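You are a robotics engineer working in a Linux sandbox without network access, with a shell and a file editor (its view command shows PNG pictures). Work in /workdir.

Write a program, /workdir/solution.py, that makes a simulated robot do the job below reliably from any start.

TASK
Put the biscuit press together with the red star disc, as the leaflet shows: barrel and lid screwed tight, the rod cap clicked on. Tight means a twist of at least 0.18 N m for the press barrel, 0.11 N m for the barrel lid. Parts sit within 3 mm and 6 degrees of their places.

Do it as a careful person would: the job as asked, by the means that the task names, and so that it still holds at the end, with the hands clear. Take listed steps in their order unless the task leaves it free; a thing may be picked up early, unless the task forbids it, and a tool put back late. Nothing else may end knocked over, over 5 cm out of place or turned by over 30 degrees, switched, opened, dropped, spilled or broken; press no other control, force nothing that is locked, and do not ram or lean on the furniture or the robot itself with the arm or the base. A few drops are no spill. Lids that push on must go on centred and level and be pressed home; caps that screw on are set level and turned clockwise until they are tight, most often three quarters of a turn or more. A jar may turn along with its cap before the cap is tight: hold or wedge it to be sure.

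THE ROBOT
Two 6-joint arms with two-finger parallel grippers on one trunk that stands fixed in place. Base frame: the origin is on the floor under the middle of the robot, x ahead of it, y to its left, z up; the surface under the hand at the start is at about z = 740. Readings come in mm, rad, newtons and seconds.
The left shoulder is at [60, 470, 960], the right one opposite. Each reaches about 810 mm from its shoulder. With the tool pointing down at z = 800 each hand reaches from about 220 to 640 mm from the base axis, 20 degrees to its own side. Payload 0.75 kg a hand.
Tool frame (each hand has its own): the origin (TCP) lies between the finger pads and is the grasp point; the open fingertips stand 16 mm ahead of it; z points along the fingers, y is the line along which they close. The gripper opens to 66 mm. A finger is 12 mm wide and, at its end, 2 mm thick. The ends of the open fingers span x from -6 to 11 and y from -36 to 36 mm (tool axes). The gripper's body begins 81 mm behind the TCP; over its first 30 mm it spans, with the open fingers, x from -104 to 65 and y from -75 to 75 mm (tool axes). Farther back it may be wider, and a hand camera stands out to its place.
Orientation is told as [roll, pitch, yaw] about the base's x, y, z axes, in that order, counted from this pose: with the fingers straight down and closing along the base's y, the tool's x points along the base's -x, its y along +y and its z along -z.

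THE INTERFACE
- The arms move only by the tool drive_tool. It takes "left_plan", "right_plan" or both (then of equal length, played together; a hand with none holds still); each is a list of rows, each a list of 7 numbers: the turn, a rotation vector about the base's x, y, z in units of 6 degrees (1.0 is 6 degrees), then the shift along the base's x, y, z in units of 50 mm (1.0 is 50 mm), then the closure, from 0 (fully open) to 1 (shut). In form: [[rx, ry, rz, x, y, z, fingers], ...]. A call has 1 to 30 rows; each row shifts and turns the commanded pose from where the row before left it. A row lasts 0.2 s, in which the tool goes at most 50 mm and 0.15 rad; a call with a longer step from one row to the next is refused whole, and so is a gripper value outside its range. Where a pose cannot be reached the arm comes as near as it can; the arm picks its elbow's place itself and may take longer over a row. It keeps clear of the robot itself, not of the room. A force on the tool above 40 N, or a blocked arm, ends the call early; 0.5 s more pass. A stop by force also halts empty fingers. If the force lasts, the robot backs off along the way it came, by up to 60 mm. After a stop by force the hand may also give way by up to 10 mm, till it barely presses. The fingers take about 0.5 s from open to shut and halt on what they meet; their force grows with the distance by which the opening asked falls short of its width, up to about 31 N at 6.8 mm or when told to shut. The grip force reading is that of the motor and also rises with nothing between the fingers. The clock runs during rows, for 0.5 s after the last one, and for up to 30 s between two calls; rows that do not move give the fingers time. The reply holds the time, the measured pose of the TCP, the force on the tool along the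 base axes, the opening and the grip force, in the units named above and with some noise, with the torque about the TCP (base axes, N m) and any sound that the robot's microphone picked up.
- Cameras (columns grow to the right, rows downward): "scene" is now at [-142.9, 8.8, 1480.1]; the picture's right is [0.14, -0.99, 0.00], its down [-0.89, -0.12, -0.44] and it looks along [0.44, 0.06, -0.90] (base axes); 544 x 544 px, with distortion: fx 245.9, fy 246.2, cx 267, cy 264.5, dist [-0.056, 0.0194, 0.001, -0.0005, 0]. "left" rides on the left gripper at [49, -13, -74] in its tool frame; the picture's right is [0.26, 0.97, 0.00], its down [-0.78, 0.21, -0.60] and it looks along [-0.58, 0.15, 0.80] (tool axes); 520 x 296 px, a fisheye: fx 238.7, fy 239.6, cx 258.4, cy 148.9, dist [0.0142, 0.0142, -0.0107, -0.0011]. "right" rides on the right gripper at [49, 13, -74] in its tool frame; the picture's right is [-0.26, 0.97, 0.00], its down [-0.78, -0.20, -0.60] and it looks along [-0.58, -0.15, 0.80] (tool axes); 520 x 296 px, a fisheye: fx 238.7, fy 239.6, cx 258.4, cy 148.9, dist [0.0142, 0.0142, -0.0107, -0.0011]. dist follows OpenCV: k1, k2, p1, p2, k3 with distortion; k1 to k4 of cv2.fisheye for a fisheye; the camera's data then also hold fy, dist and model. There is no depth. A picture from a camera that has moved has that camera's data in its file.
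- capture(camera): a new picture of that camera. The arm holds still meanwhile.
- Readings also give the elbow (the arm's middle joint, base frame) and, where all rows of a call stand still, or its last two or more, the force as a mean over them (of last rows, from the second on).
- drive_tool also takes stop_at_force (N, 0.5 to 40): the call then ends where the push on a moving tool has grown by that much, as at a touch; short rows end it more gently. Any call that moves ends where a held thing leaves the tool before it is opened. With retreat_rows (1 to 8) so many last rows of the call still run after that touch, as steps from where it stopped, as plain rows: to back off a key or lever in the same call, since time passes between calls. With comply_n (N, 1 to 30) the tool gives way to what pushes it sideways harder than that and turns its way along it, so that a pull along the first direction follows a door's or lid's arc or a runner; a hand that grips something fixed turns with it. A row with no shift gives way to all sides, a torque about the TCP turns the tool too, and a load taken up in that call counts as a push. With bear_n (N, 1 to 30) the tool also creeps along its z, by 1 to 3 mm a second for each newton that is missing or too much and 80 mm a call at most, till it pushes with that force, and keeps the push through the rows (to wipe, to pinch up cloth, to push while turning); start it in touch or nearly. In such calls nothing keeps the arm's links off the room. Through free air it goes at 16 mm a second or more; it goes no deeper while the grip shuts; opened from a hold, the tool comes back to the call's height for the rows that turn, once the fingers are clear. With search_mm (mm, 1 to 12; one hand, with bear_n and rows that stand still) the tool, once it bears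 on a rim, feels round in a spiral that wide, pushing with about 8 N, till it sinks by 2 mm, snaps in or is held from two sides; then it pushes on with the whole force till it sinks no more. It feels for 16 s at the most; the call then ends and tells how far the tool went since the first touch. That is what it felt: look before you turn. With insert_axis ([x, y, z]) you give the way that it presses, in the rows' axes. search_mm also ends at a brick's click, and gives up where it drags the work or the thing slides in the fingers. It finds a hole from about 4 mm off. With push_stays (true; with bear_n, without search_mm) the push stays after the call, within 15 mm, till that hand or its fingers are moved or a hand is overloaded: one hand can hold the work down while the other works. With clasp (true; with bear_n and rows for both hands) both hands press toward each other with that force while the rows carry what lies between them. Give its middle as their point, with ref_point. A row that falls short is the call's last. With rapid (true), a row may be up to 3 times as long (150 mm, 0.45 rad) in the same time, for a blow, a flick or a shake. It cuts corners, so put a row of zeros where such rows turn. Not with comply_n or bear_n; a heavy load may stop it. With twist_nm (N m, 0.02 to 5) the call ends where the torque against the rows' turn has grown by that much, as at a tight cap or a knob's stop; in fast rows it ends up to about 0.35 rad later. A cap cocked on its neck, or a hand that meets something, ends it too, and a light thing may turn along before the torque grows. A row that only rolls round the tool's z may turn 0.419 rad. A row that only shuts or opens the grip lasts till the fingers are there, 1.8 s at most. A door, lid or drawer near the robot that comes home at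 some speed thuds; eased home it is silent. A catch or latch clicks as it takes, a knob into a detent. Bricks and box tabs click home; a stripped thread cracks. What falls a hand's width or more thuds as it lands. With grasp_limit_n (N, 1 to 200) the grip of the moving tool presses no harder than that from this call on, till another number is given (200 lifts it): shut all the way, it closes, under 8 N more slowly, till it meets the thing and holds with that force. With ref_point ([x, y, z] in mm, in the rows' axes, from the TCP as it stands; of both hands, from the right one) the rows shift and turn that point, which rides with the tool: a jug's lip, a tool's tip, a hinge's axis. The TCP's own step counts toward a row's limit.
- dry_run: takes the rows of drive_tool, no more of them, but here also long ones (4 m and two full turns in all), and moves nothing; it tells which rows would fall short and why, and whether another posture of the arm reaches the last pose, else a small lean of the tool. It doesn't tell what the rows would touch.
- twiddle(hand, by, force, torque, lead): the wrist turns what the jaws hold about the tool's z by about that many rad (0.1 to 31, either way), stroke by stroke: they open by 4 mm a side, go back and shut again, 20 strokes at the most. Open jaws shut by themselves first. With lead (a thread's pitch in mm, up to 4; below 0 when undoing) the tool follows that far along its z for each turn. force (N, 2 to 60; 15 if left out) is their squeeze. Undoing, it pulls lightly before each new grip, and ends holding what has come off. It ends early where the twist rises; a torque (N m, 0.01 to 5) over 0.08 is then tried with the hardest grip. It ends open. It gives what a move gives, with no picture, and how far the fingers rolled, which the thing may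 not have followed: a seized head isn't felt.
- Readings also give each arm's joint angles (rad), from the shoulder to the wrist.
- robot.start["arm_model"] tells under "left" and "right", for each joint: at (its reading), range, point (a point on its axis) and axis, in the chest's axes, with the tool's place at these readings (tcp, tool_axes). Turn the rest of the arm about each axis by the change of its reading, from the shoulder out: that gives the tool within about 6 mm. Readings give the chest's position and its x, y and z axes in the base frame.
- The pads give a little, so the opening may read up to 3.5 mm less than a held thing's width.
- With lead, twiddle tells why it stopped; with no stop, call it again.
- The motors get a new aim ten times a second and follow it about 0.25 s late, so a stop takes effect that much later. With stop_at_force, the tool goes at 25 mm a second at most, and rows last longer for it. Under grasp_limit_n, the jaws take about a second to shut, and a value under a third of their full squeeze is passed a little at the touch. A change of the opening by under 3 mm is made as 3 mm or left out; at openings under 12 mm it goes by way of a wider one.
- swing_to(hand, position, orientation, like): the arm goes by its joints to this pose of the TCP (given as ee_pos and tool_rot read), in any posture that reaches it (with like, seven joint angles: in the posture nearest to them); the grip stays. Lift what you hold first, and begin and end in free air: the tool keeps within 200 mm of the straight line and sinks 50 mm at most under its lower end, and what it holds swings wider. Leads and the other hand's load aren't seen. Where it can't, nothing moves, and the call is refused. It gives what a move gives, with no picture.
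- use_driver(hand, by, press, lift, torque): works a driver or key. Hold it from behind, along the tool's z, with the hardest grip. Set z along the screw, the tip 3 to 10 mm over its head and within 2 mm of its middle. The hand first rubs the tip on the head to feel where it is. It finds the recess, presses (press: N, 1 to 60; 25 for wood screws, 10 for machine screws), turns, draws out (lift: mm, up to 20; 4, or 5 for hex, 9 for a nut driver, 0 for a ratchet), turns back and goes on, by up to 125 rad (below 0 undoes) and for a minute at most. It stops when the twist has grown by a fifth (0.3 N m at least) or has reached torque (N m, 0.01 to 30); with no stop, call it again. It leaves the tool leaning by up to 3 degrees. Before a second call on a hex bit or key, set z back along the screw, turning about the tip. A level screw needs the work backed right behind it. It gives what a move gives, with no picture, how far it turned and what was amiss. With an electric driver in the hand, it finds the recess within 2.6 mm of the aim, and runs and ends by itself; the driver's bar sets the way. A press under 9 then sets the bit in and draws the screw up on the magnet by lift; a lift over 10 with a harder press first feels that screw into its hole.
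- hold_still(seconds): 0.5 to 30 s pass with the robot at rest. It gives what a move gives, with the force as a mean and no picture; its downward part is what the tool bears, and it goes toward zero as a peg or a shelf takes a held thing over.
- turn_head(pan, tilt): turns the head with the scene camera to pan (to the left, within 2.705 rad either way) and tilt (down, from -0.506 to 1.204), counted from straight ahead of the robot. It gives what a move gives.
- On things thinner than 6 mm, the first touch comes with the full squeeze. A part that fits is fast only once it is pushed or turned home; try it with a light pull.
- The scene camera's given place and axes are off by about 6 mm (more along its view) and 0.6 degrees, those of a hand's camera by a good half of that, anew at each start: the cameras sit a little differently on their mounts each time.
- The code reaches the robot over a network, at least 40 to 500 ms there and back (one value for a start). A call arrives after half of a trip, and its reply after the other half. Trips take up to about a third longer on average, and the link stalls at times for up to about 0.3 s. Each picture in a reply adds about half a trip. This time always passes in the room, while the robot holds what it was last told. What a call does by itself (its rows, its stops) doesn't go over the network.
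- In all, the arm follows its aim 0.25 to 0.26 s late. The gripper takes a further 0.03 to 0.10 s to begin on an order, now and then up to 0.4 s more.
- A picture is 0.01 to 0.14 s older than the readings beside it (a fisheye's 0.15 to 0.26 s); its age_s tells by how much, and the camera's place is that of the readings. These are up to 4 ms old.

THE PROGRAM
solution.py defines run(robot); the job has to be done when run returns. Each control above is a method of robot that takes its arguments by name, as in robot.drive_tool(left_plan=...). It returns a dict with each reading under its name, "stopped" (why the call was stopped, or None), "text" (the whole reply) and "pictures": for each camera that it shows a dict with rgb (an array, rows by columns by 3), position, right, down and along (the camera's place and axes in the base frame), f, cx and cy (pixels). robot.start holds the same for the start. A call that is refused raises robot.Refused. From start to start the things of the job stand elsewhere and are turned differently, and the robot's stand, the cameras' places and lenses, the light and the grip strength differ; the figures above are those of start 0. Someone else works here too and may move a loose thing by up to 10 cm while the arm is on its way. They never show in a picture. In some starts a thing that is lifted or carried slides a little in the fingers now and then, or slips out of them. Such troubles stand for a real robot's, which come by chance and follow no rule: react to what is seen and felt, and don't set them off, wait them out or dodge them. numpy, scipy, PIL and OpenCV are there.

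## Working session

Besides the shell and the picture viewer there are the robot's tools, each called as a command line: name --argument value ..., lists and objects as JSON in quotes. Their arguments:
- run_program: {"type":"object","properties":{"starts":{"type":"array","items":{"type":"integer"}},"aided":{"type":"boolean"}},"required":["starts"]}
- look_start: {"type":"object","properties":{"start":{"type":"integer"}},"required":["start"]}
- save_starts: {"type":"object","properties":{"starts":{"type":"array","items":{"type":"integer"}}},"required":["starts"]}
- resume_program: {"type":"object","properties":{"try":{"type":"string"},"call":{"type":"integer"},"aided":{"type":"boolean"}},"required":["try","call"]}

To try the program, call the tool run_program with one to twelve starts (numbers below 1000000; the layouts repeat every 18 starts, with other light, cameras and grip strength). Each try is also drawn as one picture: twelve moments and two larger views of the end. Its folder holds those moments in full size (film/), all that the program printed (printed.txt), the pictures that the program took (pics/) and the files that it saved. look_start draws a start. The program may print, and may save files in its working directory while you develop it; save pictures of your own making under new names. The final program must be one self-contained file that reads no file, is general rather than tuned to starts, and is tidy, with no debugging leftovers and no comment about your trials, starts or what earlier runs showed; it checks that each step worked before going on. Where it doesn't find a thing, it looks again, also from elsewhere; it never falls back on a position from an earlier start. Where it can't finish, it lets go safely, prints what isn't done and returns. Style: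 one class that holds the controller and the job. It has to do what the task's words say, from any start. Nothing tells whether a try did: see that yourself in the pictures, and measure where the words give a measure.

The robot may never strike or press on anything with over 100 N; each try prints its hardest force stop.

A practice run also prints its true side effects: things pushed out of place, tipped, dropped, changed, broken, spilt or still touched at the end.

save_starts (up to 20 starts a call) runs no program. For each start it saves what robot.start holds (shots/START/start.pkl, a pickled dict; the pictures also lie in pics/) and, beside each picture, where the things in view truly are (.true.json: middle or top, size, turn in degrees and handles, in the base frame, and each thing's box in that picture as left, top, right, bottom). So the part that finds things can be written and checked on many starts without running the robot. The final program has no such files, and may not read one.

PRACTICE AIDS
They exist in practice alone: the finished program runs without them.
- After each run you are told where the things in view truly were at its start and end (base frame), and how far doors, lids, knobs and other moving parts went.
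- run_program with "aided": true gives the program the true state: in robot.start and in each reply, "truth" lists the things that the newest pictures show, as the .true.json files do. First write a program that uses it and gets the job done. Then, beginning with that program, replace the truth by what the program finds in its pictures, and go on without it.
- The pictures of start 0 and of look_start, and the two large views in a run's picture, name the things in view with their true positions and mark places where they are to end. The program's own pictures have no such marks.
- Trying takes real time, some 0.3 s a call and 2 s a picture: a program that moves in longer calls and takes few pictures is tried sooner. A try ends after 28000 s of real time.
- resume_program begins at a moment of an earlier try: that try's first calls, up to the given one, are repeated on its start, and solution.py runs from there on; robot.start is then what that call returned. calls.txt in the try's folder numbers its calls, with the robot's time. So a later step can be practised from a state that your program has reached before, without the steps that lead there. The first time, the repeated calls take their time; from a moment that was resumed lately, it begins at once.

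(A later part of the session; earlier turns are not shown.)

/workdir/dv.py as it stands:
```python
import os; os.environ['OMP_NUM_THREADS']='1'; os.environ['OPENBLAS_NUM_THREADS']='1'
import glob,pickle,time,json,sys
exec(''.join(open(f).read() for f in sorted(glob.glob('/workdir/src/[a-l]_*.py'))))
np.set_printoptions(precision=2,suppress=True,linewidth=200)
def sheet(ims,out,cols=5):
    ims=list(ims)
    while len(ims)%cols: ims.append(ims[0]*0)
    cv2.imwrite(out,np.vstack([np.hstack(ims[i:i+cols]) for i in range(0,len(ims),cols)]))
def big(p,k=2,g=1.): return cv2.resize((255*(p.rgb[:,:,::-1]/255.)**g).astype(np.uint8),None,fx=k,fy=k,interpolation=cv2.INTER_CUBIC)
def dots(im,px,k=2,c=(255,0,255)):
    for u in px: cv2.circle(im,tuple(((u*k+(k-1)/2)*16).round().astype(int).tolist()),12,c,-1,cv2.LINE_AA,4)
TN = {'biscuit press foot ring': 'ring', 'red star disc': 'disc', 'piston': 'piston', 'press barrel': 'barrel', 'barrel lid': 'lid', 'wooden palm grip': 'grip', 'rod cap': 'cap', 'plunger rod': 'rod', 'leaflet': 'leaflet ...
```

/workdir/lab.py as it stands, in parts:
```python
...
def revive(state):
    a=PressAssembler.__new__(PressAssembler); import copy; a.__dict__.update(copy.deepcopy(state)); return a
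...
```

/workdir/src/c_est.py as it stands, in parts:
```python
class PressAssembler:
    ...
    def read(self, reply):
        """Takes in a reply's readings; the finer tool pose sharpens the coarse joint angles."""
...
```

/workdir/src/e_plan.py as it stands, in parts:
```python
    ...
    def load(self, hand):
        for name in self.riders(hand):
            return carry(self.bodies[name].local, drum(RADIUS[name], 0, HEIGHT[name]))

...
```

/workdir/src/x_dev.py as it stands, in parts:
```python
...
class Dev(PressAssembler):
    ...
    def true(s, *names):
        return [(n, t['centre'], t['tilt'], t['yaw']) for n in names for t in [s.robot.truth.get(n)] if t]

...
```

```bash
cd /workdir && cat src/f_job.py src/g_steps.py
```

```text
    # ---- Handling

    def look(self, hand, names):
        picture = self.take_picture(hand)
        return {name: self.observe(picture, name) for name in names}

    def riders(self, parent):
        return [name for name, body in self.bodies.items() if body.parent == parent and name in PROFILES]

    def stack(self):
        return ["ring"] + self.riders("ring")

    def plan_grasp(self, name, hold, places):
        """Picks hand, grasp and opening so that the part can be taken and brought to the poses `places`."""
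        part, leans = self.where(name), np.array(hold.leans) * DEG
        spin, lean = (grid.ravel() for grid in np.meshgrid(SPINS, leans))
        grasps = grasp_pose(hold, spin, lean)
        floor = min(BOARD_Z, carry(part, SKINS[name])[:, 2].min())
        options = []
        for hand in HANDS:
            cost = 0.5 * ((np.abs(lean) - abs(leans[0])) / (20 * DEG))**2
            if len(places):
                stages = np.array([place @ grasps for place in places])
                points = self.obstacles(hand, [name] + self.stack(), other_arm=False)
                there = self.rate_poses(hand, stages, 2 * hold.radius + 10, points, TABLE_Z)[1]
                cost = cost + np.repeat(there.reshape(len(leans), -1).min(1), len(SPINS))
            stages = np.array([part @ grasps @ shift(z=-back) for back in (hold.standoff + 30, hold.standoff, 0)])
            points = self.obstacles(hand, [name], other_arm=False)
            for width, penalty in ((min(OPEN, 2 * hold.radius + 20), 0), (2 * hold.radius + 9, 1.5)):
                q, here = self.rate_poses(hand, stages, width, points, floor)
                best = (cost + here).argmin()
                options.append(Record(cost=(cost + here)[best] + penalty, hand=hand, q=q[best], width=width,
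                                      tool=part @ grasps[best], lean=lean[best], hold=hold))
        return min(options, key=lambda option: option.cost)

    def grasp_target(self, name, plan):
        """The planned grasp, brought onto the part's latest pose."""
        part = self.where(name)
        closing = part[:3, :3].T @ plan.tool[:3, 1]
        return part @ grasp_pose(plan.hold, np.array(np.arctan2(-closing[0], closing[1])), plan.lean)

    def recognise(self, hand, name):
        """Looks at a part from near; one that may lie in several ways is tried in all of them."""
        picture = self.take_picture(hand)
        if self.bodies[name].parent is None and name in MARKS and len(MARKS[name].tilts) > 1:
            picture.classes = colour_classes(picture, self.table_colours[hand])
            tracked = self.evidence(picture, self.unclaimed(picture, name), name, self.track(picture, name))
            if self.detect(picture, name, max(tracked + 0.03, LEAST_EVIDENCE)):
                return True
        return self.observe(picture, name)

    def approach(self, name, hold, places):
        """Brings the open fingers round a part, guided by the hand's camera."""
        for _ in range(5):
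            plan = self.plan_grasp(name, hold, places)
            if not np.isfinite(plan.cost):
                raise Setback(f"the {name} can't be taken as it lies")
            hand, before = plan.hand, self.where(name)
            self.make_room(hand, plan.tool[:3, 3])
            self.set_fingers(hand, OPEN)
            self.travel(hand, plan.q)
            if not self.recognise(hand, name):
                self.find(name)
                continue
            now = self.where(name)
            if np.linalg.norm((now - before)[:3, 3]) > 20 or angle(now[:3, 2], before[:3, 2]) > 9 * DEG:
                continue
            self.line(hand, self.grasp_target(name, plan) @ shift(z=-hold.standoff))
            if not self.look(hand, [name])[name]:
                self.line(hand, self.where(hand) @ shift(z=-30))
                self.find(name)
                continue
            self.set_fingers(hand, plan.width)
            target = self.grasp_target(name, plan)
            self.trim(hand, target @ shift(z=-hold.standoff), hold.point, 1.5)
            self.line(hand, target @ shift(z=-1.5), speed=5)
            self.look(hand, [name])
            self.trim(hand, self.grasp_target(name, plan), hold.point, 0.6)
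            return hand
        raise Setback(f"the {name} wasn't where it had been seen")

    def make_room(self, hand, point):
        other = OTHER[hand]
        if np.linalg.norm((self.where(other)[:3, 3] - point)[:2]) < 330:
            self.park(other)

    def grip(self, hand, name, hold):
        """Shuts the fingers on a part, which they draw to their middle."""
        for other in self.riders(name):
            self.attach(other, None)
        self.attach(name, hand)
        self.arms[hand].hold, self.bodies[name].play = hold, 1.0
        self.set_fingers(hand, 0)
        self.check_hold(hand, name)
        body, middle = self.bodies[name], adjoint(shift(z=hold.height))
        self.covariance[body.at, body.at] += middle @ np.diag([1, 1, 0.7, 2 * DEG, 2 * DEG, 0])**2 @ middle.T
        centre = carry(body.local, hold.height * UP[None])[0] * (1, 0, 1)
        axis = body.local[:3, 2]
        pinched = pose(align(axis, unit(axis * (1, 0, 1))) @ body.local[:3, :3], centre) @ shift(z=-hold.height)
        closing = pinched[1, :3]
        rows = np.array([np.r_[closing, 0, 0, 0] / 0.5, np.r_[0, 0, 0, np.cross(UP, closing)] / (1 * DEG)])
        rows = rows @ np.linalg.inv(middle)
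        self.correct(name, hand, pinched, rows.T @ rows)

    def take(self, name, places):
        """Grips a part and lifts it clear."""
        hold = HOLDS[name]
        hand = self.approach(name, hold, places)
        self.grip(hand, name, hold)
        self.line(hand, shift(z=hold.lift) @ self.where(hand), speed=6)
        self.check_hold(hand, name)
        self.look(hand, [name])
        return hand

    def check_hold(self, hand, name):
        if abs(self.arms[hand].width - 2 * self.arms[hand].hold.radius + 1.5) > 3.5:
            self.let_go(hand, None)
            raise Setback(f"the fingers don't hold the {name}")

    def let_go(self, hand, parent, back=45.0, opening=10.0):
        """Opens a little and draws the fingers back."""
        self.relax(hand)
        for name in self.riders(hand):
            self.attach(name, parent)
            self.loosen(name, [1] * 3 + [1 * DEG] * 2 + [0])
        self.set_fingers(hand, self.arms[hand].width + opening)
        self.line(hand, self.where(hand) @ shift(z=-back), speed=6)

    def carry_to(self, hand, name, places):
        """Brings a held part to the first of the poses `places`, turned about its axis as suits the arm."""
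        spins = pose(turn(SPINS[:, None] * UP))
        stages = np.array([place @ spins @ inverse(self.bodies[name].local) for place in places])
        points = self.obstacles(hand, self.stack(), other_arm=False)
        q, cost = self.rate_poses(hand, stages, self.arms[hand].width + 10, points, TABLE_Z)
        cost += 0.3 * q[:, 5]**2
        if not np.isfinite(cost.min()):
            raise Setback(f"the {name} can't be brought to its place as it is held")
        self.make_room(hand, places[0][:3, 3])
        self.travel(hand, q[cost.argmin()])
        self.check_hold(hand, name)

    def tool_for(self, hand, name, place):
        """The tool pose that brings a held part onto the axis and height of `place` with the least turn."""
        part = self.where(name)
        goal = pose(align(part[:3, 2], place[:3, 2]) @ part[:3, :3], place[:3, 3])
        return goal @ inverse(self.bodies[name].local)

    def stand_down(self, hand, name, spot):
        """Sets a held part upright on the table."""
        place = shift(*spot)
        self.carry_to(hand, name, [shift(z=30) @ place, place])
        self.line(hand, self.tool_for(hand, name, shift(z=8) @ place))
        self.trim(hand, self.tool_for(hand, name, shift(z=8) @ place), self.bodies[name].local[:3, 3], 1.0)
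        self.line(hand, self.tool_for(hand, name, shift(z=-4) @ place), speed=2.5, touching=True)
        self.let_go(hand, None)
        self.look(hand, [name])
        part = self.where(name)
        upright = pose(align(part[:3, 2], UP) @ part[:3, :3], (*part[:2, 3], TABLE_Z))
        self.correct(name, None, upright, np.diag([0, 0, 1 / 0.3, 1 / (0.2 * DEG), 1 / (0.2 * DEG), 0])**2)
        self.bodies[name].play = 0.05

    def level(self, height, guide="ring"):
        """The pose on a guide's axis at a height above the ring's foot."""
        axis = self.where(guide)
        return axis @ shift(z=(carry(self.where("ring"), height * UP[None])[0] - axis[:3, 3]) @ axis[:3, 2])

    def height_of(self, name):
        return self.relative(name, "ring")[0][2, 3]

    def line_up(self, hand, name, guide, mouth, aside, tolerance):
        """Holds a part just over a mouth, from where the shoulder alone takes it in; both cameras check."""
        names = [*self.stack(), name]
        foot = self.bodies[name].local[:3, 3]
        for _ in range(5):
            self.look(OTHER[hand], names)
            self.look(hand, names)
            self.check_hold(hand, name)
            entry = self.level(mouth, guide) @ shift(*aside)
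            way = self.rates(hand, entry[:3, 3])[:, 1]
            hover = shift(*(HOVER * way / way[2])) @ entry
            miss = inverse(hover) @ self.where(name)
            self.trace('miss', miss[:3, 3], angle(miss[:3, 2], UP) / DEG)
            off = np.linalg.norm(miss[:2, 3])
            if off < tolerance and abs(miss[2, 3]) < 1.5 and miss[2, 2] > np.cos(1.5 * DEG):
                return
            target = self.tool_for(hand, name, hover)
            if miss[2, 3] > 5:
                if off > 2:
                    self.line(hand, shift(z=miss[2, 3] - 2) @ target, speed=4)
                self.line(hand, shift(z=1.5) @ target, speed=5)
            self.trim(hand, target, foot, tolerance)
            if off < 1.5 and abs(miss[2, 3]) < 3:
                return

    def feed(self, hand, name, guide, mouth, depth, tolerance, force=0.0):
        """Gets a held part `depth` deep into a narrow mouth, trying round about while it is held up."""
        arm = self.arms[hand]
        for aside in SEARCH:
            self.line_up(hand, name, guide, mouth, aside * 0.6 * tolerance, tolerance)
            rate = -self.rates(hand, self.where(name)[:3, 3])[2, 1]
            for extra in (1, 3):
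                step = (self.height_of(name) - mouth + depth + extra) / rate
                self.drive(hand, arm.q + np.outer([0.5, 1], [0, step, 0, 0, 0, 0]), touching=True)
                self.trace('sank', name, mouth, self.relative(name, "ring")[0][:3, 3], self.reply[hand + "_ft_force"], self.true(name, "ring"))
                if self.height_of(name) < mouth - depth:
                    return
            if force:
                lowest = self.where(hand)[2, 3] - (self.height_of(name) - mouth + depth)
                self.press(hand, self.where(name)[:3, 3], force, lowest)
                self.trace('pressed', name, mouth, self.relative(name, "ring")[0][:3, 3], self.reply[hand + "_ft_force"], self.true(name, "ring"))
                if self.height_of(name) < mouth - depth:
                    return
                self.relax(hand)
            self.drive(hand, [arm.q - [0, (mouth + HOVER - min(self.height_of(name), mouth)) / rate, 0, 0, 0, 0]])
        raise Setback(f"the {name} doesn't go in")

    def lower(self, hand, name, guide, height, force=0.0):
        """Lowers a held part along its guide in stages, until it is at a height or held up against a force."""
        load = min(max(self.push(hand) - 3, 0), force)
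        for _ in range(30):
            before = self.height_of(name)
            stage = max(height, before - (12 if load < 18 else 6))
            self.line(hand, self.tool_for(hand, name, self.level(stage, guide)), speed=4, touching=True,
                      load=load * self.share(hand, self.where(name)[:3, 3]))
            self.trace('lowered', name, stage, load, self.relative(name, "ring")[0][:3, 3], self.reply[hand + "_ft_force"], self.true(name, "ring"))
            now = self.height_of(name)
            if now < height + 1.5 or now > before - 2 and (load >= force or self.push(hand) > force + 3):
                break
            load = np.clip(load + 0.45 * (now - stage), 0, force)
        return self.height_of(name)

    def bring(self, name, guide, high, low):
        """Fetches a part and holds it over the press, with the other hand's camera on it."""
        places = [self.level(high + 18, guide), self.level(low, guide)]
        hand = self.take(name, places)
        self.carry_to(hand, name, places)
        self.watch(OTHER[hand], self.level(high, guide)[:3, 3], drop=high + 18 - low)
        return hand

    def seat(self, name, height, play=0.1):
        """Tells the filter that a part sits on the press's axis."""
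        self.put(name, "ring", shift(z=height), play * np.array([3, 3, 5, 3 * DEG, 3 * DEG, 1e-3]))
        self.bodies[name].play = play

    def screw(self, name, torque):
        """Turns a part clockwise, stroke by stroke, until it takes a torque.

        The hand's push holds the press on the table. It is raised as long as the press turns along too early.
        """
        hold = HOLDS[name + " top"]
        hand = self.approach(name, hold, [])
        arm, force, twists = self.arms[hand], 10.0, [0.0] * 3
        for _ in range(9):
            self.drive(hand, np.linspace(arm.q, np.r_[arm.q[:5], -STROKE], 12)[1:])
            self.look(hand, self.stack())
            target = self.grasp_target(name, Record(tool=self.where(hand), hold=hold, lean=0.0))
            self.trim(hand, target, hold.point, 0.8)
            arm.hold, lowest = hold, self.where(hand)[2, 3] - 9
            self.set_fingers(hand, 0)
            self.check_hold(hand, name)
            while arm.q[5] < STROKE - 0.2:
                self.press(hand, self.where(name)[:3, 3], force, lowest)
                roll = 0.2 if twists[-1] > 0.11 else min(1.1, STROKE - arm.q[5])
                self.aim_along(hand, [arm.aim + [0, 0, 0, 0, 0, roll]] * 3)
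                twists.append(self.reply[hand + "_ft_torque"][2])
                self.trace('turned', arm.q[5], twists[-1], (arm.aim - arm.q - arm.bias)[5] * 1e3, self.reply[hand + "_ee_pos"], self.reply[hand + "_ft_force"], self.true(name, "ring"))
                if min(twists[-3:]) > 0.11 and np.mean(twists[-3:]) > torque:
                    self.let_go(hand, None, hold.standoff)
                    return hand
                if 0.11 < twists[-1] < torque + 0.02:
                    force = min(force + 3, 27)
            self.relax(hand)
            self.set_fingers(hand, OPEN)
            self.loosen("ring", [2, 2, 0, 0, 0, 0])
            self.loosen(name, [0.2, 0.2, 2, 0, 0, 0])
        raise Setback(f"the {name} doesn't get tight")

    def place_ring(self):
        """Stands the ring where both hands reach well above it, clear of the robot and the table's edge."""
        reach = np.max([np.linalg.norm((GROUND - arm.shoulder)[..., :2], axis=-1) for arm in self.arms.values()], 0)
        site = self.free_spot(RADIUS["ring"], reach + 3 * np.maximum(310 - GROUND[..., 0], 0), ["ring"])
        self.trace('site', site)
        self.stand_down(self.take("ring", [shift(*site + 30 * UP), shift(*site)]), "ring", site)

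    # ---- The job

    def fit_disc(self):
        hand = self.bring("disc", "ring", 40, 37)
        self.feed(hand, "disc", "ring", 40, 1.8, 0.8)
        self.let_go(hand, "ring")
        self.seat("disc", 20, 0.4)
        self.look(hand, self.stack())

    def fit_barrel(self):
        hand = self.bring("barrel", "ring", 40, 35)
        self.feed(hand, "barrel", "ring", 40, 3, 0.8)
        self.lower(hand, "barrel", "ring", 33)
        self.let_go(hand, "ring")
        self.seat("barrel", 35, 0.4)
        self.look(OTHER[hand], self.stack())

    def tighten_barrel(self):
        hand = self.screw("barrel", 0.28)
        self.seat("barrel", 28)
        self.look(hand, self.stack())

    def fit_piston(self):
        hand = self.bring("piston", "barrel", 128, 102)
        self.feed(hand, "piston", "barrel", 128, 6, 0.7, 28)
        height = self.lower(hand, "piston", "barrel", 103, 28)
        self.let_go(hand, "ring", opening=6)
        self.seat("piston", height)
        self.loosen("piston", [0, 0, 4, 0, 0, 0])
        self.look(OTHER[hand], self.stack())
        self.look(hand, self.stack())

    def fit_rod(self):
        mouth = self.height_of("piston") + 38
        hand = self.bring("rod", "piston", mouth, 38)
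        self.feed(hand, "rod", "piston", mouth, 7, 1.0, 12)
        self.lower(hand, "rod", "barrel", 28, 30)
        self.let_go(hand, "ring")
        self.seat("piston", 28)
        self.seat("rod", 38, 0.4)
        self.look(OTHER[hand], self.stack())

    def fit_lid(self):
        hand = self.bring("lid", "rod", 197, 123)
        self.feed(hand, "lid", "rod", 181, 5, 0.8)
        self.lower(hand, "lid", "rod", 153)
        self.feed(hand, "lid", "rod", 147.5, 5, 0.5)
        self.lower(hand, "lid", "barrel", 133)
        self.feed(hand, "lid", "barrel", 128, 3, 0.8)
        self.lower(hand, "lid", "barrel", 120)
        self.let_go(hand, "ring", back=70)
        self.seat("lid", 123, 0.4)
        self.look(OTHER[hand], self.stack())

    def tighten_lid(self):
        hand = self.screw("lid", 0.2)
        self.look(hand, self.stack())

    def fit_grip(self):
        hand = self.bring("grip", "rod", 197, 163.5)
        self.feed(hand, "grip", "rod", 197, 5, 0.5, 12)
        self.lower(hand, "grip", "rod", 160, 12)
        self.let_go(hand, "ring")
        self.seat("grip", 163.5, 0.4)
        self.look(OTHER[hand], self.stack())

    def fit_cap(self):
        hand = self.bring("cap", "rod", 197, 187.5)
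        self.feed(hand, "cap", "rod", 197, 3, 0.4)
        self.lower(hand, "cap", "rod", 184, 12)
        self.let_go(hand, "ring")
        self.seat("cap", 189, 1)
        self.look(OTHER[hand], self.stack())
```

```bash
cd /workdir && cat src/x_dev.py e5.py lg.sh; ls; ls v | head -80
```

```text
import pickle, time, copy, traceback
np.set_printoptions(precision=1, suppress=True, linewidth=220)
TN = {'biscuit press foot ring': 'ring', 'red star disc': 'disc', 'piston': 'piston', 'press barrel': 'barrel', 'barrel lid': 'lid', 'wooden palm grip': 'grip', 'rod cap': 'cap', 'plunger rod': 'rod', 'leaflet': 'leaflet', 'yellow round disc': 'yellow disc', 'blue flower disc': 'blue disc'}


LOG = open('log.txt', 'w', buffering=1)


def note(*a):
    print(*a, file=LOG)


class Spy:
    def __init__(s, robot):
        s.robot, s.n, s.start, s.Refused, s.truth, s.calls = robot, 0, robot.start, robot.Refused, {}, []
        s.note(robot.start)

    def note(s, r):
        for t in r.get('truth') or []:
            if t['name'] in TN: s.truth[TN[t['name']]] = t

    def __getattr__(s, k):
        def f(**kw):
            s.n += 1
            r = getattr(s.robot, k)(**kw); s.note(r)
            s.calls.append((s.n, k, kw, {a: b for a, b in r.items() if a != 'pictures'}))
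            if r.get('stopped'): note(f'  #{s.n} {k} STOPPED', r['stopped'], '|', r['text'][:200].replace('\n', ' '))
            for line in r.get('text', '').split('\n'):
                if any(w in line.lower() for w in ('sound', 'heard', 'click', 'thud', 'crack')): note(f'  #{s.n} SOUND', line[:200])
            return r
        return f


class Dev(PressAssembler):
    def __init__(s, robot):
        s.views, s.states, s.t0, s.points = [], [], time.time(), {}
        super().__init__(Spy(robot))

    def say(s, *a):
        note(f'#{s.robot.n} t{s.reply["time"]:.0f}', *[round(float(x), 2) if isinstance(x, float) else x for x in a])

    trace = say

    def plan_grasp(s, name, hold, places):
        p = super().plan_grasp(name, hold, places); s.say('plan', name, p.hand, f'cost {p.cost:.1f} lean {p.lean / DEG:.0f} w {p.width}', p.q); return p

    def grip(s, hand, name, hold):
        d = s.relative(name, hand)[0]
        s.say('grip', name, 'at', carry(d, hold.height * UP[None])[0] - hold.point, 'axis', d[:3, 2] / DEG)
        try: super().grip(hand, name, hold)
        finally: s.say('   width', s.arms[hand].width, s.reply[hand + '_grasp_force'])

    def detect(s, picture, name, least=LEAST_EVIDENCE):
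        r = super().detect(picture, name, least)
        if r:
            s.fits.append((name, r, s.last_fit, np.zeros(6))); s.say('detected', name, '%.2f' % s.bodies[name].evidence, s.where(name)[:3, 3], 'tilt %.0f' % (angle(s.where(name)[:3, 2], UP) / DEG))
        return r

    def true(s, *names):
        return [(n, t['centre'], t['tilt'], t['yaw']) for n in names for t in [s.robot.truth.get(n)] if t]

    def snapshot(s):
        return copy.deepcopy({k: v for k, v in s.__dict__.items() if k not in ('robot', 'points', 'views', 'states', 'last_fit', 'reply', 'pic', 'fits', 'bare_table', 'open_ground', 'fixtures')})

    def take_picture(s, hand, shot=None):
        s.flush()
        p = super().take_picture(hand, shot); s.pic, s.fits = p, []
        s.states.append(dict(n=s.robot.n, hand=hand, state=s.snapshot(), shot={k: v for k, v in vars(p).items() if k not in ('smooth', 'maps', 'given', 'hand', 'camera', 'edges', 'classes', 'red')}, truth=dict(s.robot.truth), fits=s.fits))
        return p

    def observe(s, picture, name):
        before = s.relative(name, picture.camera)[0]
        r = super().observe(picture, name); f = s.last_fit
        if f is not None:
            d = difference(before @ shift(z=HEIGHT[name] / 2), f.pose @ shift(z=HEIGHT[name] / 2))
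            s.fits.append((name, r, f, d))
        return r

    def flush(s):
        if getattr(s, 'pic', None) is None or not s.fits: return
        s.say(s.pic.hand[0], ' | '.join(f"{n}{'' if r else '?' if r is None else '!'} {f.score:.2f}/{f.count} d{np.linalg.norm(d[:3]):.1f},{np.linalg.norm(d[3:5]) / DEG:.1f} s{getattr(f, 'surprise', 0):.0f}" for n, r, f, d in s.fits))
        s.pic = None

    def look(s, *a, **k):
        r = super().look(*a, **k); s.flush(); return r

    def compare(s, *names):
        for n in names:
            T = s.where(n); t = s.robot.truth.get(n)
            rel = inverse(s.where('ring')) @ T
            s.say('   ', n, 'est', carry(T, UP[None] * HEIGHT[n] / 2)[0], 'tilt %.1f' % (angle(T[:3, 2], UP) / DEG), 'rel', rel[:3, 3], 'true', t and (t['centre'], t['tilt'], t['yaw']))

    def checkpoint(s, tag):
        s.flush(); s.say('CHECKPOINT', tag); s.points[tag] = (s.robot.n, s.snapshot())

    @classmethod
    def resume(cls, robot, folder, tag=None, n=None):
        s = cls.__new__(cls); L = pickle.load(open(f'/workdir/runs/{folder}/log.pkl', 'rb'))
        s.views, s.states, s.t0, s.points = [], [], time.time(), {}
        k, state = L['points'][tag] if tag else (n, next((x['state'] for x in L['states'] if x['n'] == n), L['end']))
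        s.__dict__.update(state); s.t0 = time.time(); s.robot = Spy(robot); s.robot.n = k
        s.bare_table, s.open_ground, s.fixtures = L['maps']; s.read(robot.start)
        return s

    def done(s):
        s.flush()
        pickle.dump(dict(states=s.states, calls=s.robot.calls, end=s.snapshot(), points=s.points, maps=(s.bare_table, s.open_ground, s.fixtures)), open('log.pkl', 'wb'))
        note('real', round(time.time() - s.t0), 'cpu', round(time.process_time()), 'pics', len(s.states), 'errors', {h: (a.error[:6] / DEG).round(1).tolist() for h, a in s.arms.items()})


def run(robot):
    a = Dev(robot)
    try:
        a.survey(); a.compare(*[n for n in a.bodies if n in PROFILES and n != 'socket']); a.checkpoint('survey')
        for step in 'place_ring fit_disc fit_barrel tighten_barrel fit_piston fit_rod fit_lid tighten_lid fit_grip fit_cap'.split():
            getattr(a, step)()
            a.compare(*a.stack()); a.checkpoint(step)
    except Exception:
        note(traceback.format_exc())
    a.done()
#!/bin/bash
# lg.sh run from to : log between checkpoints, shortened
sed -n "/CHECKPOINT $2/,/CHECKPOINT ${3:-nothing}/p" runs/*$1*/log.txt | sed "s/, ('ring', \[/ R[/; s/\.0,/,/g; s/\.0\]/]/g; s/'//g" | grep -v ' est ' | cut -c1-${W:-170}
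__pycache__
base.py
calls.py
cam11.pkl
crops.py
d0.txt
d1.txt
dbg.py
dbg2.py
det.py
det.sh
dv.py
e1.py
e2.py
e3.py
e4.py
e5.py
e6.py
events.py
fing.py
fing2.py
fit0.py
ims0.pkl
ims1.pkl
kin2.py
lab.pkl
lab.py
lab2.py
lg.sh
mk.sh
mont.py
obs11.pkl
off.py
old
pics
plans.py
replay.py
runs
sc.py
shots
show.py
solution.py
src
start0
stiff.py
t1.py
t2.py
t3.py
t4.py
t5.py
tab.py
trims.py
trims2.py
trims3.py
v
vis0.py
zoom.py
a.png
b.png
m.png
stiff.pkl
surv0.pkl
surv1.pkl
surv10.pkl
surv11.pkl
surv12.pkl
surv13.pkl
surv14.pkl
surv15.pkl
surv16.pkl
surv17.pkl
surv2.pkl
surv3.pkl
surv4.pkl
surv5.pkl
surv6.pkl
surv7.pkl
surv8.pkl
surv9.pkl
```

View /workdir/start0/pics/000_scene.png

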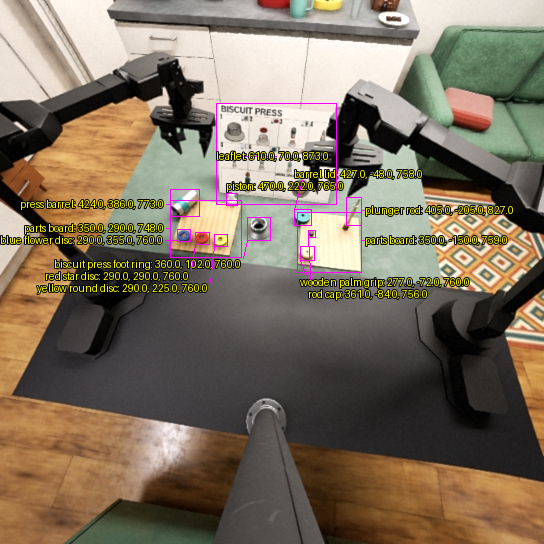

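```bash
cd /workdir && cat dbg2.py plans.py; ls shots | sort -n | tr '\n' ' '; python3 - <<'E'
import json,glob
for k in range(18):
    f=glob.glob(f'shots/{k}/pics/*scene*.true.json')[0]
    T=json.load(open(f)); T=T if isinstance(T,list) else T.get('things',T)
    if k==0: print([t for t in T if t['name']=='leaflet'])
    print(k,' '.join(f"{t['name'].split()[-1][:6]}({t['centre'][0]:.0f},{t['centre'][1]:.0f}"+(f" t{t['tilt']:.0f}" if t.get('tilt',0)>3 else '')+(f" y{t['yaw']:.0f}" if t['name'] in('leaflet','press barrel') else '')+')' for t in T if t['name'] not in ('parts board','yellow round disc','blue flower disc')))
E
grep -h '^real' runs/018*/log.txt | cut -c1-40
```

```text
exec(open('lab.py').read().split("if __name__")[0])
d=glob.glob('runs/*'+sys.argv[1]+'*')[-1]; name=sys.argv[2]; L=pickle.load(open(d+'/log.pkl','rb')); a=revive(L['end']); a.bare_table,a.open_ground,a.fixtures=L['maps']
print(a.where(name)[:3,2:].T, a.fixtures[0][[0,23,-24,-1]])
for pl in ([],[a.level(146),a.level(102)]):
    t=time.time(); p=a.plan_grasp(name,HOLDS[name],pl); print(p.cost,p.hand,p.lean/DEG,time.time()-t)
exec(open('lab.py').read().split("if __name__")[0])
for k in range(int(sys.argv[1]),18,2):
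    a=revive(pickle.load(open(f'v/surv{k}.pkl','rb'))); t0=time.time()
    reach = np.max([np.linalg.norm((GROUND - arm.shoulder)[..., :2], axis=-1) for arm in a.arms.values()], 0)
    site=a.free_spot(42,reach,['ring']); line=f'{k} {site[:2]}'
    for n,m,s in (('ring',10,0),('disc',40,37),('barrel',40,26),('piston',126,100),('rod',126,36),('lid',195,110),('grip',195,161),('cap',195,185)):
        p=a.plan_grasp(n,HOLDS[n],[shift(*site+(m+20)*UP),shift(*site+s*UP)])
        line+=f" | {n[:4]} {p.hand[0]} {p.cost:.1f} {p.lean/DEG:.0f}"+('n' if p.width==2*HOLDS[n].radius+9 else '')
        if n=='ring': a.put(n,None,shift(*site),[1]*6)
        else:
            if n=='rod': a.attach('socket',None)
            a.put(n,'ring',shift(z=s),[1]*6)
    print(line,round(time.time()-t0))
0 1 2 3 4 5 6 7 8 9 10 11 12 13 14 15 16 17 [{'name': 'leaflet', 'centre': [610.0, 70.0, 873.0], 'size': [420.0, 193.0, 265.0], 'yaw': -90.0, 'tilt': 0, 'foot_top_z': [740.0, 1005.0], 'box': [216, 103, 336, 204]}]
0 ring(360,102) disc(290,290) piston(470,222 t22) rod(405,-205) grip(277,-72) barrel(424,386 t87 y-26) lid(427,-48) cap(361,-84) leafle(610,70 y-90)
1 ring(440,84) disc(390,290) piston(492,175 t21) rod(509,-228) grip(381,-171) barrel(564,334 t79 y-50) lid(556,88) cap(452,-242) leafle(710,70 y-90)
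2 ring(497,-42) disc(424,192) piston(603,272 t20) rod(562,-321) grip(468,-296) barrel(495,269 t86 y71) lid(586,-172) cap(481,-147 t30)
3 ring(360,-16) disc(290,249) piston(397,174) rod(413,-267) grip(467,-305) barrel(484,379 t90 y-79) lid(459,-153) cap(381,-150) leafle(610,20 y-90)
4 ring(422,60) disc(390,240) piston(559,355 t22) rod(505,-255) grip(356,-315 t26) barrel(534,263 t86 y-17) lid(520,-60) cap(417,-304) leafle(710,-78 y-93)
5 ring(434,28) disc(390,240) piston(495,195) rod(505,-255) grip(442,-240) barrel(523,311 t87 y73) lid(534,-126) cap(370,-242) leafle(699,-27 y-90)
6 ring(370,-43) disc(340,190) piston(439,254) rod(469,-306) grip(318,-304) barrel(584,149 t87 y-168) lid(490,24) cap(411,-351) leafle(654,-123 y-90)
7 ring(365,43) disc(290,240) piston(355,195) rod(405,-255) grip(408,-315 t25) barrel(496,234 t88 y0) lid(452,-94 t11) cap(350,-298) leafle(610,20 y-90)
8 ring(345,47) disc(299,244) piston(394,224) rod(418,-262) grip(431,-311) barrel(444,345 t87 y-136) lid(453,23) cap(379,-82 t86) leafle(611,8 y-91)
9 ring(335,8) disc(290,190) piston(471,156 t21) rod(415,-306) grip(340,-179) barrel(368,221 t87 y-174) lid(444,-184) cap(266,-342) leafle(602,71 y-90)
10 ring(514,40) disc(398,251) piston(576,298 t21) rod(505,-255) grip(570,-230 t25) barrel(557,177 t90 y157) lid(552,-132) cap(480,-194)
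11 ring(380,38) disc(290,240) piston(395,195) rod(409,-259) grip(309,-265) barrel(432,327 t90 y-175) lid(423,-115) cap(265,-203) leafle(606,-51 y-86)
12 ring(319,87) disc(300,293) piston(462,384) rod(400,-210) grip(359,-243) barrel(387,281 t87 y4) lid(434,-80) cap(321,-154) leafle(592,44 y-90)
13 ring(397,-25) disc(340,240) piston(519,297 t23) rod(455,-255) grip(390,-280) barrel(426,346 t79 y45) lid(460,-189) cap(277,-278 t90) leafle(661,-11 y-86)
14 ring(371,60) disc(330,255) piston(428,244) rod(455,-255) grip(373,-86 t29) barrel(462,344 t87 y-158) lid(482,-175) cap(418,-299) leafle(653,51 y-87)
15 ring(400,8) disc(343,195) piston(491,310 t18) rod(455,-305) grip(323,-180) barrel(502,203 t87 y-114) lid(496,-121 t9) cap(412,-339) leafle(660,-30 y-90)
16 ring(381,53) disc(290,240) piston(360,263) rod(410,-253) grip(287,-113) barrel(465,202 t98 y-75) lid(458,-72 t9) cap(431,-206) leafle(610,20 y-90)
17 ring(373,42) disc(340,240) piston(522,324 t18) rod(466,-248) grip(340,-132) barrel(424,199 t87 y25) lid(482,-148) cap(413,-238) leafle(661,-14 y-96)
real 671 cpu 60 pics 37 errors {'left': 
real 2669 cpu 122 pics 150 errors {'left
real 149 cpu 17 pics 14 errors {'left': 
real 1774 cpu 82 pics 97 errors {'left':
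real 242 cpu 25 pics 22 errors {'left': 
real 1916 cpu 91 pics 111 errors {'left'
```

```bash
cd /workdir && grep -B6 -A14 'STOPPED' runs/016_start48/log.txt | cut -c1-260 | head -50; for s in 41 45; do grep -B9 CHECKPOINT runs/018_start$s/log.txt | grep -v ' est ' | grep -E '^#[0-9]+ t[0-9]+ ([lr] |CHECK)' | cut -c1-210 | tail -32; done
```

```text
#67 t153 plan barrel left cost 0.8 lean 60 w 66.0 [-1.   0.2  2.2  0.8  0.8 -1.6]
#72 t168 l barrel 0.56/488 d2.0,2.7 s4
#73 t168 l barrel 0.52/582 d0.2,0.7 s1
#75 t171 l barrel 0.42/725 d0.7,0.6 s1
#77 t175 grip barrel at [-0.1 -0.6  0.1] axis [ 49.9   0.2 -28.2]
#78 t177    width 48.8 22.1
  #79 drive_tool STOPPED stopped in row 8 (left hand): the held thing left the tool; the commanded pose is now the measured one | time: 178.6 left_ee_pos: [369.1, 279.0, 815.3] left_tool_rot: [0.246, -0.459, 0.003] left_ft_force: [0.6, -0.4, -1.8] left_ft_torq
Traceback (most recent call last):
  File "solution.py", line 1699, in run
    getattr(a, step)()
    ~~~~~~~~~~~~~~~~^^
  File "solution.py", line 1521, in fit_barrel
    hand = self.bring("barrel", "ring", 40, 35)
  File "solution.py", line 1461, in bring
    hand = self.take(name, places)
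  File "solution.py", line 1349, in take
    self.check_hold(hand, name)
    ~~~~~~~~~~~~~~~^^^^^^^^^^^^
  File "solution.py", line 1356, in check_hold
    raise Setback(f"the fingers don't hold the {name}")
<run_path>.Setback: the fingers don't hold the barrel
#11 t31 CHECKPOINT survey
#15 t44 l ring 0.63/664 d3.8,1.3 s3
#16 t44 l ring 0.60/761 d0.6,0.3 s0
#18 t46 l ring 0.53/889 d0.1,0.2 s0
#23 t54 l ring 0.53/860 d0.4,0.1 s0
#33 t75 l ring 0.59/626 d0.9,0.4 s0
#33 t75 CHECKPOINT place_ring
#53 t112 l ring 0.47/480 d2.7,0.6 s4 | disc 0.45/195 d1.4,0.9 s4
#59 t123 r ring 0.50/300 d0.9,0.3 s13 | disc 0.54/69 d1.1,0.4 s2
#60 t123 l ring 0.50/465 d1.9,0.7 s2 | disc 0.44/193 d1.7,1.4 s20
#65 t131 l ring 0.67/491 d1.7,0.4 s2 | disc 0.36/85 d4.2,2.4 s2
#65 t131 CHECKPOINT fit_disc
#92 t193 l barrel 0.65/441 d0.2,0.6 s5
#99 t205 r ring 0.51/529 d1.9,1.0 s40 | barrel 0.57/336 d1.2,0.3 s1
#99 t205 CHECKPOINT fit_barrel
#183 t390 r ring 0.50/314 d8.6,0.4 s12 | barrel 0.38/456 d2.4,1.0 s3
#183 t390 CHECKPOINT tighten_barrel
#222 t474 r barrel 0.53/430 d1.9,0.4 s13 | piston 0.80/89 d8.2,3.9 s11
#223 t474 l ring 0.59/161 d1.8,0.1 s1 | barrel 0.58/415 d1.3,0.7 s25 | piston 0.58/209 d1.9,1.1 s6
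#223 t474 CHECKPOINT fit_piston
#272 t573 l barrel 0.51/423 d1.0,0.6 s3 | rod 0.72/109 d30.8,4.2 s30
#272 t573 CHECKPOINT fit_rod
#333 t688 l barrel 0.37/24 d0.6,0.1 s6 | lid 0.75/151 d1.3,0.4 s1 | rod 0.56/94 d1.5,0.7 s6
#333 t688 CHECKPOINT fit_lid
#414 t859 r ring 0.62/246 d5.8,0.6 s7 | barrel 0.48/42 d2.1,0.7 s3 | lid 0.63/261 d1.5,1.5 s16 | rod 0.54/184 d1.6,2.4 s21
#414 t859 CHECKPOINT tighten_lid
#459 t940 l ring 0.52/90 d0.5,0.2 s0 | barrel 0.52/110 d0.6,0.1 s0 | lid 0.56/109 d1.4,0.4 s1 | grip 0.43/166 d3.3,0.1 s3 | rod 0.50/35 d1.5,0.4 s1
#459 t940 CHECKPOINT fit_grip
#509 t1042 l lid 0.68/133 d1.0,0.4 s0 | grip 0.48/241 d0.5,0.6 s1 | cap 0.50/101 d4.7,2.0 s1 | rod 0.54/32 d0.7,0.0 s0
#509 t1042 CHECKPOINT fit_cap
#11 t29 CHECKPOINT survey
#15 t41 l ring 0.53/677 d3.1,0.5 s1
#16 t41 l ring 0.46/776 d0.5,0.8 s1
#19 t46 l ring 0.45/894 d0.2,0.4 s0
#24 t54 l ring 0.46/857 d0.5,0.1 s0
#32 t70 l ring 0.51/627 d1.5,1.5 s2
#32 t70 CHECKPOINT place_ring
#52 t112 l ring 0.55/394 d2.9,0.3 s8 | disc 0.67/124 d1.5,3.6 s39
#57 t120 r ring 0.54/295 d0.8,0.5 s25 | disc 0.62/67 d2.3,2.7 s5
#58 t120 l ring 0.47/410 d2.1,0.4 s6 | disc 0.49/189 d1.7,2.2 s176
#64 t130 l ring 0.67/499 d1.6,0.4 s2 | disc 0.39/107 d4.4,1.2 s2
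#64 t130 CHECKPOINT fit_disc
#104 t219 r ring 0.55/521 d1.0,1.1 s2 | barrel 0.61/425 d0.4,0.4 s2
#105 t219 l ring 0.74/363 d2.2,0.7 s2 | disc? 0.12/25 d3.3,0.0 s0 | barrel 0.43/725 d0.4,0.3 s8
#111 t229 r ring 0.56/508 d1.8,0.8 s228 | barrel 0.57/429 d0.8,0.4 s0
#111 t229 CHECKPOINT fit_barrel
#189 t401 l ring 0.54/257 d5.8,0.3 s7 | barrel 0.55/482 d2.3,1.3 s4
#189 t401 CHECKPOINT tighten_barrel
#250 t512 r ring 0.73/142 d3.0,0.5 s28 | barrel 0.57/349 d2.3,0.5 s3 | piston 0.56/72 d2.2,1.2 s1
#251 t512 l ring 0.63/72 d18.2,1.7 s170 | barrel 0.59/176 d13.9,3.4 s250 | piston 0.60/222 d3.2,2.6 s27
#251 t512 CHECKPOINT fit_piston
#303 t615 l ring 0.69/25 d0.2,0.0 s1 | barrel 0.50/438 d0.4,0.4 s4 | rod 0.36/125 d3.8,0.4 s3
#303 t615 CHECKPOINT fit_rod
#359 t714 l barrel 0.49/95 d0.2,0.3 s0 | lid 0.76/151 d1.5,0.4 s0 | rod 0.44/89 d0.3,0.3 s3
#359 t714 CHECKPOINT fit_lid
#436 t878 l ring 0.57/210 d2.1,0.2 s1 | barrel 0.38/101 d4.4,0.2 s50 | lid 0.51/258 d3.9,1.4 s64 | rod 0.63/178 d1.7,1.1 s8
#436 t878 CHECKPOINT tighten_lid
#483 t970 l barrel 0.49/53 d0.7,0.1 s0 | lid 0.65/160 d0.1,0.4 s0 | grip 0.45/225 d5.7,0.6 s4 | rod 0.52/50 d0.7,0.3 s1
#483 t970 CHECKPOINT fit_grip
#529 t1066 l barrel 0.56/40 d0.5,0.1 s0 | lid 0.65/148 d0.6,0.4 s3 | grip 0.43/207 d2.6,1.9 s2 | cap 0.38/95 d6.7,4.0 s2 | rod 0.51/30 d0.2,0.1 s0
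#529 t1066 CHECKPOINT fit_cap
```

```bash
cd /workdir && cat lab.py | head -60; cat > t6.py <<'E'
exec(open('lab.py').read().split("if __name__")[0])
import json
for k in range(18):
    a=revive(pickle.load(open(f'v/surv{k}.pkl','rb')))
    T=json.load(open(glob.glob(f'shots/{k}/pics/*scene*.true.json')[0])); t=[t for t in T if t['name']=='leaflet']
    f=a.fixtures[0] if a.fixtures else None
    s=''
    if f is not None:
        e=f[[0,-24]]; m=e.mean(0); d=e[1]-e[0]; yaw=np.degrees(np.arctan2(-d[0],d[1])); s=f'est foot {m[0]+8:.0f},{m[1]:.0f} yaw {yaw:.0f}'
    if t:
        t=t[0]; y=np.radians(t['yaw']+90); s+=f" true foot {t['centre'][0]-96.5*np.cos(y):.0f},{t['centre'][1]-96.5*np.sin(y):.0f} yaw {t['yaw']+90:.0f} {t['size']}"
    print(k,s)
E
python3 t6.py
```

```text
exec(open('dv.py').read())
def revive(state):
    a=PressAssembler.__new__(PressAssembler); import copy; a.__dict__.update(copy.deepcopy(state)); return a
def pic_of(st):
    p=develop(st['shot']); p.hand=st['hand']; p.camera=p.hand+' camera'; return p
def crop(a,p,n,T,label='',size=256,zoom=1.6,blk=None):
    c=project(p,carry(T,UP[None]*HEIGHT[n]/2))[0]; h=max(RADIUS[n]*zoom,HEIGHT[n]*.4*zoom)*p.f/np.linalg.norm(carry(T,UP[None]*HEIGHT[n]/2)); k=size/2/h
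    M=np.array([[1/k,0,c[0]-h],[0,1/k,c[1]-h]])
    im=cv2.warpAffine(p.rgb[:,:,::-1].copy(),M,(size,size),flags=cv2.INTER_CUBIC|cv2.WARP_INVERSE_MAP)
    if a is not None:
        for u in (a.model_edges(p,n,T,blk or a.blockers(n,p.camera,p.hand))[0]-(c-h))*k: cv2.circle(im,tuple((u*16).round().astype(int).tolist()),10,(255,0,255),-1,cv2.LINE_AA,4)
    im=im[::-1,::-1].copy(); cv2.putText(im,label,(1,10),0,.38,(0,255,255),1); return im
if __name__=='__main__':
  out=[]
  for d in sorted(glob.glob('runs/00[89]_start*')):
    L=pickle.load(open(d+'/log.pkl','rb')); truth=L['states'][-1]['truth']
    for i,st in enumerate(L['states']):
        if i in (0,1,4,7): continue
        p=pic_of(st); a=revive(st['state'])
        for n in ['disc','lid','ring','piston','barrel','rod','grip','cap']:
            t=truth.get(n)
            if not t: continue
            c=np.array(t['centre']); tilt=t['tilt']*DEG
            px=project(p,carry(inverse(a.where(p.camera)),c[None]))
            if not in_picture(p,px)[0]: continue
            best=None
            for az in (np.arange(0,360,30 if n=='barrel' else 60) if tilt>3*DEG else [0]):
                ax=np.array([np.sin(tilt)*np.cos(az*DEG),np.sin(tilt)*np.sin(az*DEG),np.cos(tilt)])
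                T=pose(align(UP,ax),c)@shift(z=-HEIGHT[n]/2)
                a.put(n,None,T,[1.5]*3+[(10 if tilt>3*DEG else .5)*DEG]*2+[1e-3])
                e,s=a.relative(n,p.camera)
                f=a.match(p,n,e,s@a.covariance@s.T+np.eye(6)*1e-6)
                if f and (best is None or f.merit>best[0].merit): best=(f,T)
            if best and best[0].score>.4 and best[0].count>40:
                a.put(n,None,best[1],[1.5]*3+[(10 if tilt>3*DEG else .5)*DEG]*2+[1e-3])
                a.observe(p,n)
                out.append((d,i,n,a.last_fit.pose,a.last_fit.score,a.last_fit.count))
            else:
                del a.bodies[n]
                out.append((d,i,n,None,best and best[0].score,best and best[0].count))
    print(d,flush=True)
  pickle.dump(out,open('lab.pkl','wb'))Traceback (most recent call last):
  File "/workdir/t6.py", line 5, in <module>
    T=json.load(open(glob.glob(f'shots/{k}/pics/*scene*.true.json')[0])); t=[t for t in T if t['name']=='leaflet']
                                                                                             ~^^^^^^^^
TypeError: string indices must be integers, not 'str'
```

```bash
cd /workdir && ls runs/018_start43 runs/018_start43/film; cat runs/018_start43/log.txt | tail -22 | cut -c1-200; cat show.py | head -40
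```

```text
runs/018_start43:
calls.txt
film
film.png
log.pkl
log.txt
pics
printed.txt
solution.py

runs/018_start43/film:
00_0s.png
01_9s.png
02_28s.png
03_45s.png
04_55s.png
05_68s.png
06_73s.png
07_88s.png
08_100s.png
09_119s.png
10_135s.png
11_150s.png
#62 t138 miss [-0.6  0.8  1.1] 2.37
#64 t143 sank disc 40 [-1.   0.9 35.7] [-2.2, 3.9, 1.1] [('disc', [313.0, 1.0, 780.0], 1, -105.0), ('ring', [313.0, 0.0, 760.0], 0, -60.0)]
#68 t150 l ring 0.64/480 d4.4,0.3 s25 | disc 0.37/89 d2.4,1.6 s2
#68 t150     ring est [305.6  -1.9 760. ] tilt 0.1 rel [0. 0. 0.] true ([310.0, -1.0, 760.0], 0, -60.0)
#68 t150     disc est [304.5  -2.3 762.9] tilt 0.5 rel [-0.5 -1.  18.9] true ([309.0, -1.0, 764.0], 0, -107.0)
#68 t150 CHECKPOINT fit_disc
#68 t150 plan barrel left cost inf lean -60 w 66.0 [-1.1  1.   1.7  1.4  1.4 -1. ]
Traceback (most recent call last):
  File "solution.py", line 1717, in run
    getattr(a, step)()
    ~~~~~~~~~~~~~~~~^^
  File "solution.py", line 1537, in fit_barrel
    hand = self.bring("barrel", "ring", 40, 35)
  File "solution.py", line 1477, in bring
    hand = self.take(name, places)
  File "solution.py", line 1350, in take
    hand = self.approach(name, hold, places)
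  File "solution.py", line 1299, in approach
    raise Setback(f"the {name} can't be taken as it lies")
<run_path>.Setback: the barrel can't be taken as it lies

real 242 cpu 25 pics 22 errors {'left': [-0.6, 0.6, -1.2, 1.1, 2.6, 2.9], 'right': [1.2, 0.1, -0.0, -2.8, 0.4, -0.8]}
# show.py run_dir n1 n2 ... (call numbers; ranges a-b)  [env K scale, C cols]
exec(open('lab.py').read().split("if __name__")[0])
d=glob.glob('runs/*'+sys.argv[1]+'*')[-1] if not os.path.isdir(sys.argv[1]) else sys.argv[1]
L=pickle.load(open(d+'/log.pkl','rb')); k=float(os.environ.get('K',1)); ims=[]
want=set()
for x in sys.argv[2:]:
    lo,hi=(x.split('-')*2)[:2] if '-' in x else (x,x); want|=set(range(int(lo),int(hi)+1))
for st in L['states']:
    if st['n'] not in want: continue
    p=pic_of(st); a=revive(st['state']); im=big(p,k,float(os.environ.get('G',1)))
    if not os.environ.get('RAW'):
      for n,r,f,_ in st['fits']:
        for u in f.pixels[::1 if k>1.4 else 2]: cv2.circle(im,tuple(((u*k+(k-1)/2)*16).round().astype(int).tolist()),8,(255,0,255) if r else (0,0,255),-1,cv2.LINE_AA,4)
    im=im[::-1,::-1].copy(); cv2.putText(im,f"{st['n']} {st['hand']}",(5,15),0,.5,(0,255,255),1); ims.append(im)
sheet(ims,'v/m.png',min(len(ims),int(os.environ.get('C',3))))
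```

```bash
cd /workdir && sed -i "s/t=\[t for t in T if/T=T if isinstance(T,list) else T['things']; t=[t for t in T if/" t6.py && python3 t6.py; K=1.3 C=2 RAW=1 python3 show.py 018_start43 4-11
```

```text
0 est foot 572,-70 yaw -34 true foot 514,70 yaw 0 [420.0, 193.0, 265.0]
1 est foot 668,-78 yaw -34 true foot 614,70 yaw 0 [420.0, 193.0, 265.0]
2 est foot 740,-158 yaw -34
3 est foot 570,-114 yaw -34 true foot 514,20 yaw 0 [420.0, 193.0, 265.0]
4 est foot 665,-210 yaw -38 true foot 614,-73 yaw -3 [420.0, 193.0, 265.0]
5 est foot 634,-156 yaw -34 true foot 602,-27 yaw 0 [420.0, 193.0, 265.0]
6 est foot 608,-266 yaw -34 true foot 558,-123 yaw 0 [420.0, 193.0, 265.0]
7 est foot 567,-127 yaw -36 true foot 514,20 yaw 0 [420.0, 193.0, 265.0]
8 est foot 555,-125 yaw -36 true foot 515,10 yaw -1 [420.0, 193.0, 265.0]
9 est foot 560,-54 yaw -34 true foot 506,71 yaw 0 [420.0, 193.0, 265.0]
10 est foot 657,-116 yaw -38
11 est foot 574,-191 yaw -30 true foot 510,-58 yaw 4 [420.0, 193.0, 265.0]
12 est foot 544,-94 yaw -34 true foot 496,44 yaw 0 [420.0, 193.0, 265.0]
13 est foot 648,-151 yaw -30 true foot 565,-18 yaw 4 [420.0, 193.0, 265.0]
14 est foot 607,-85 yaw -32 true foot 557,46 yaw 3 [420.0, 193.0, 265.0]
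15 est foot 606,-170 yaw -34 true foot 564,-30 yaw 0 [420.0, 193.0, 265.0]
16 est foot 575,-119 yaw -36 true foot 514,20 yaw 0 [420.0, 193.0, 265.0]
17 est foot 618,-137 yaw -40 true foot 565,-4 yaw -6 [420.0, 193.0, 265.0]
```

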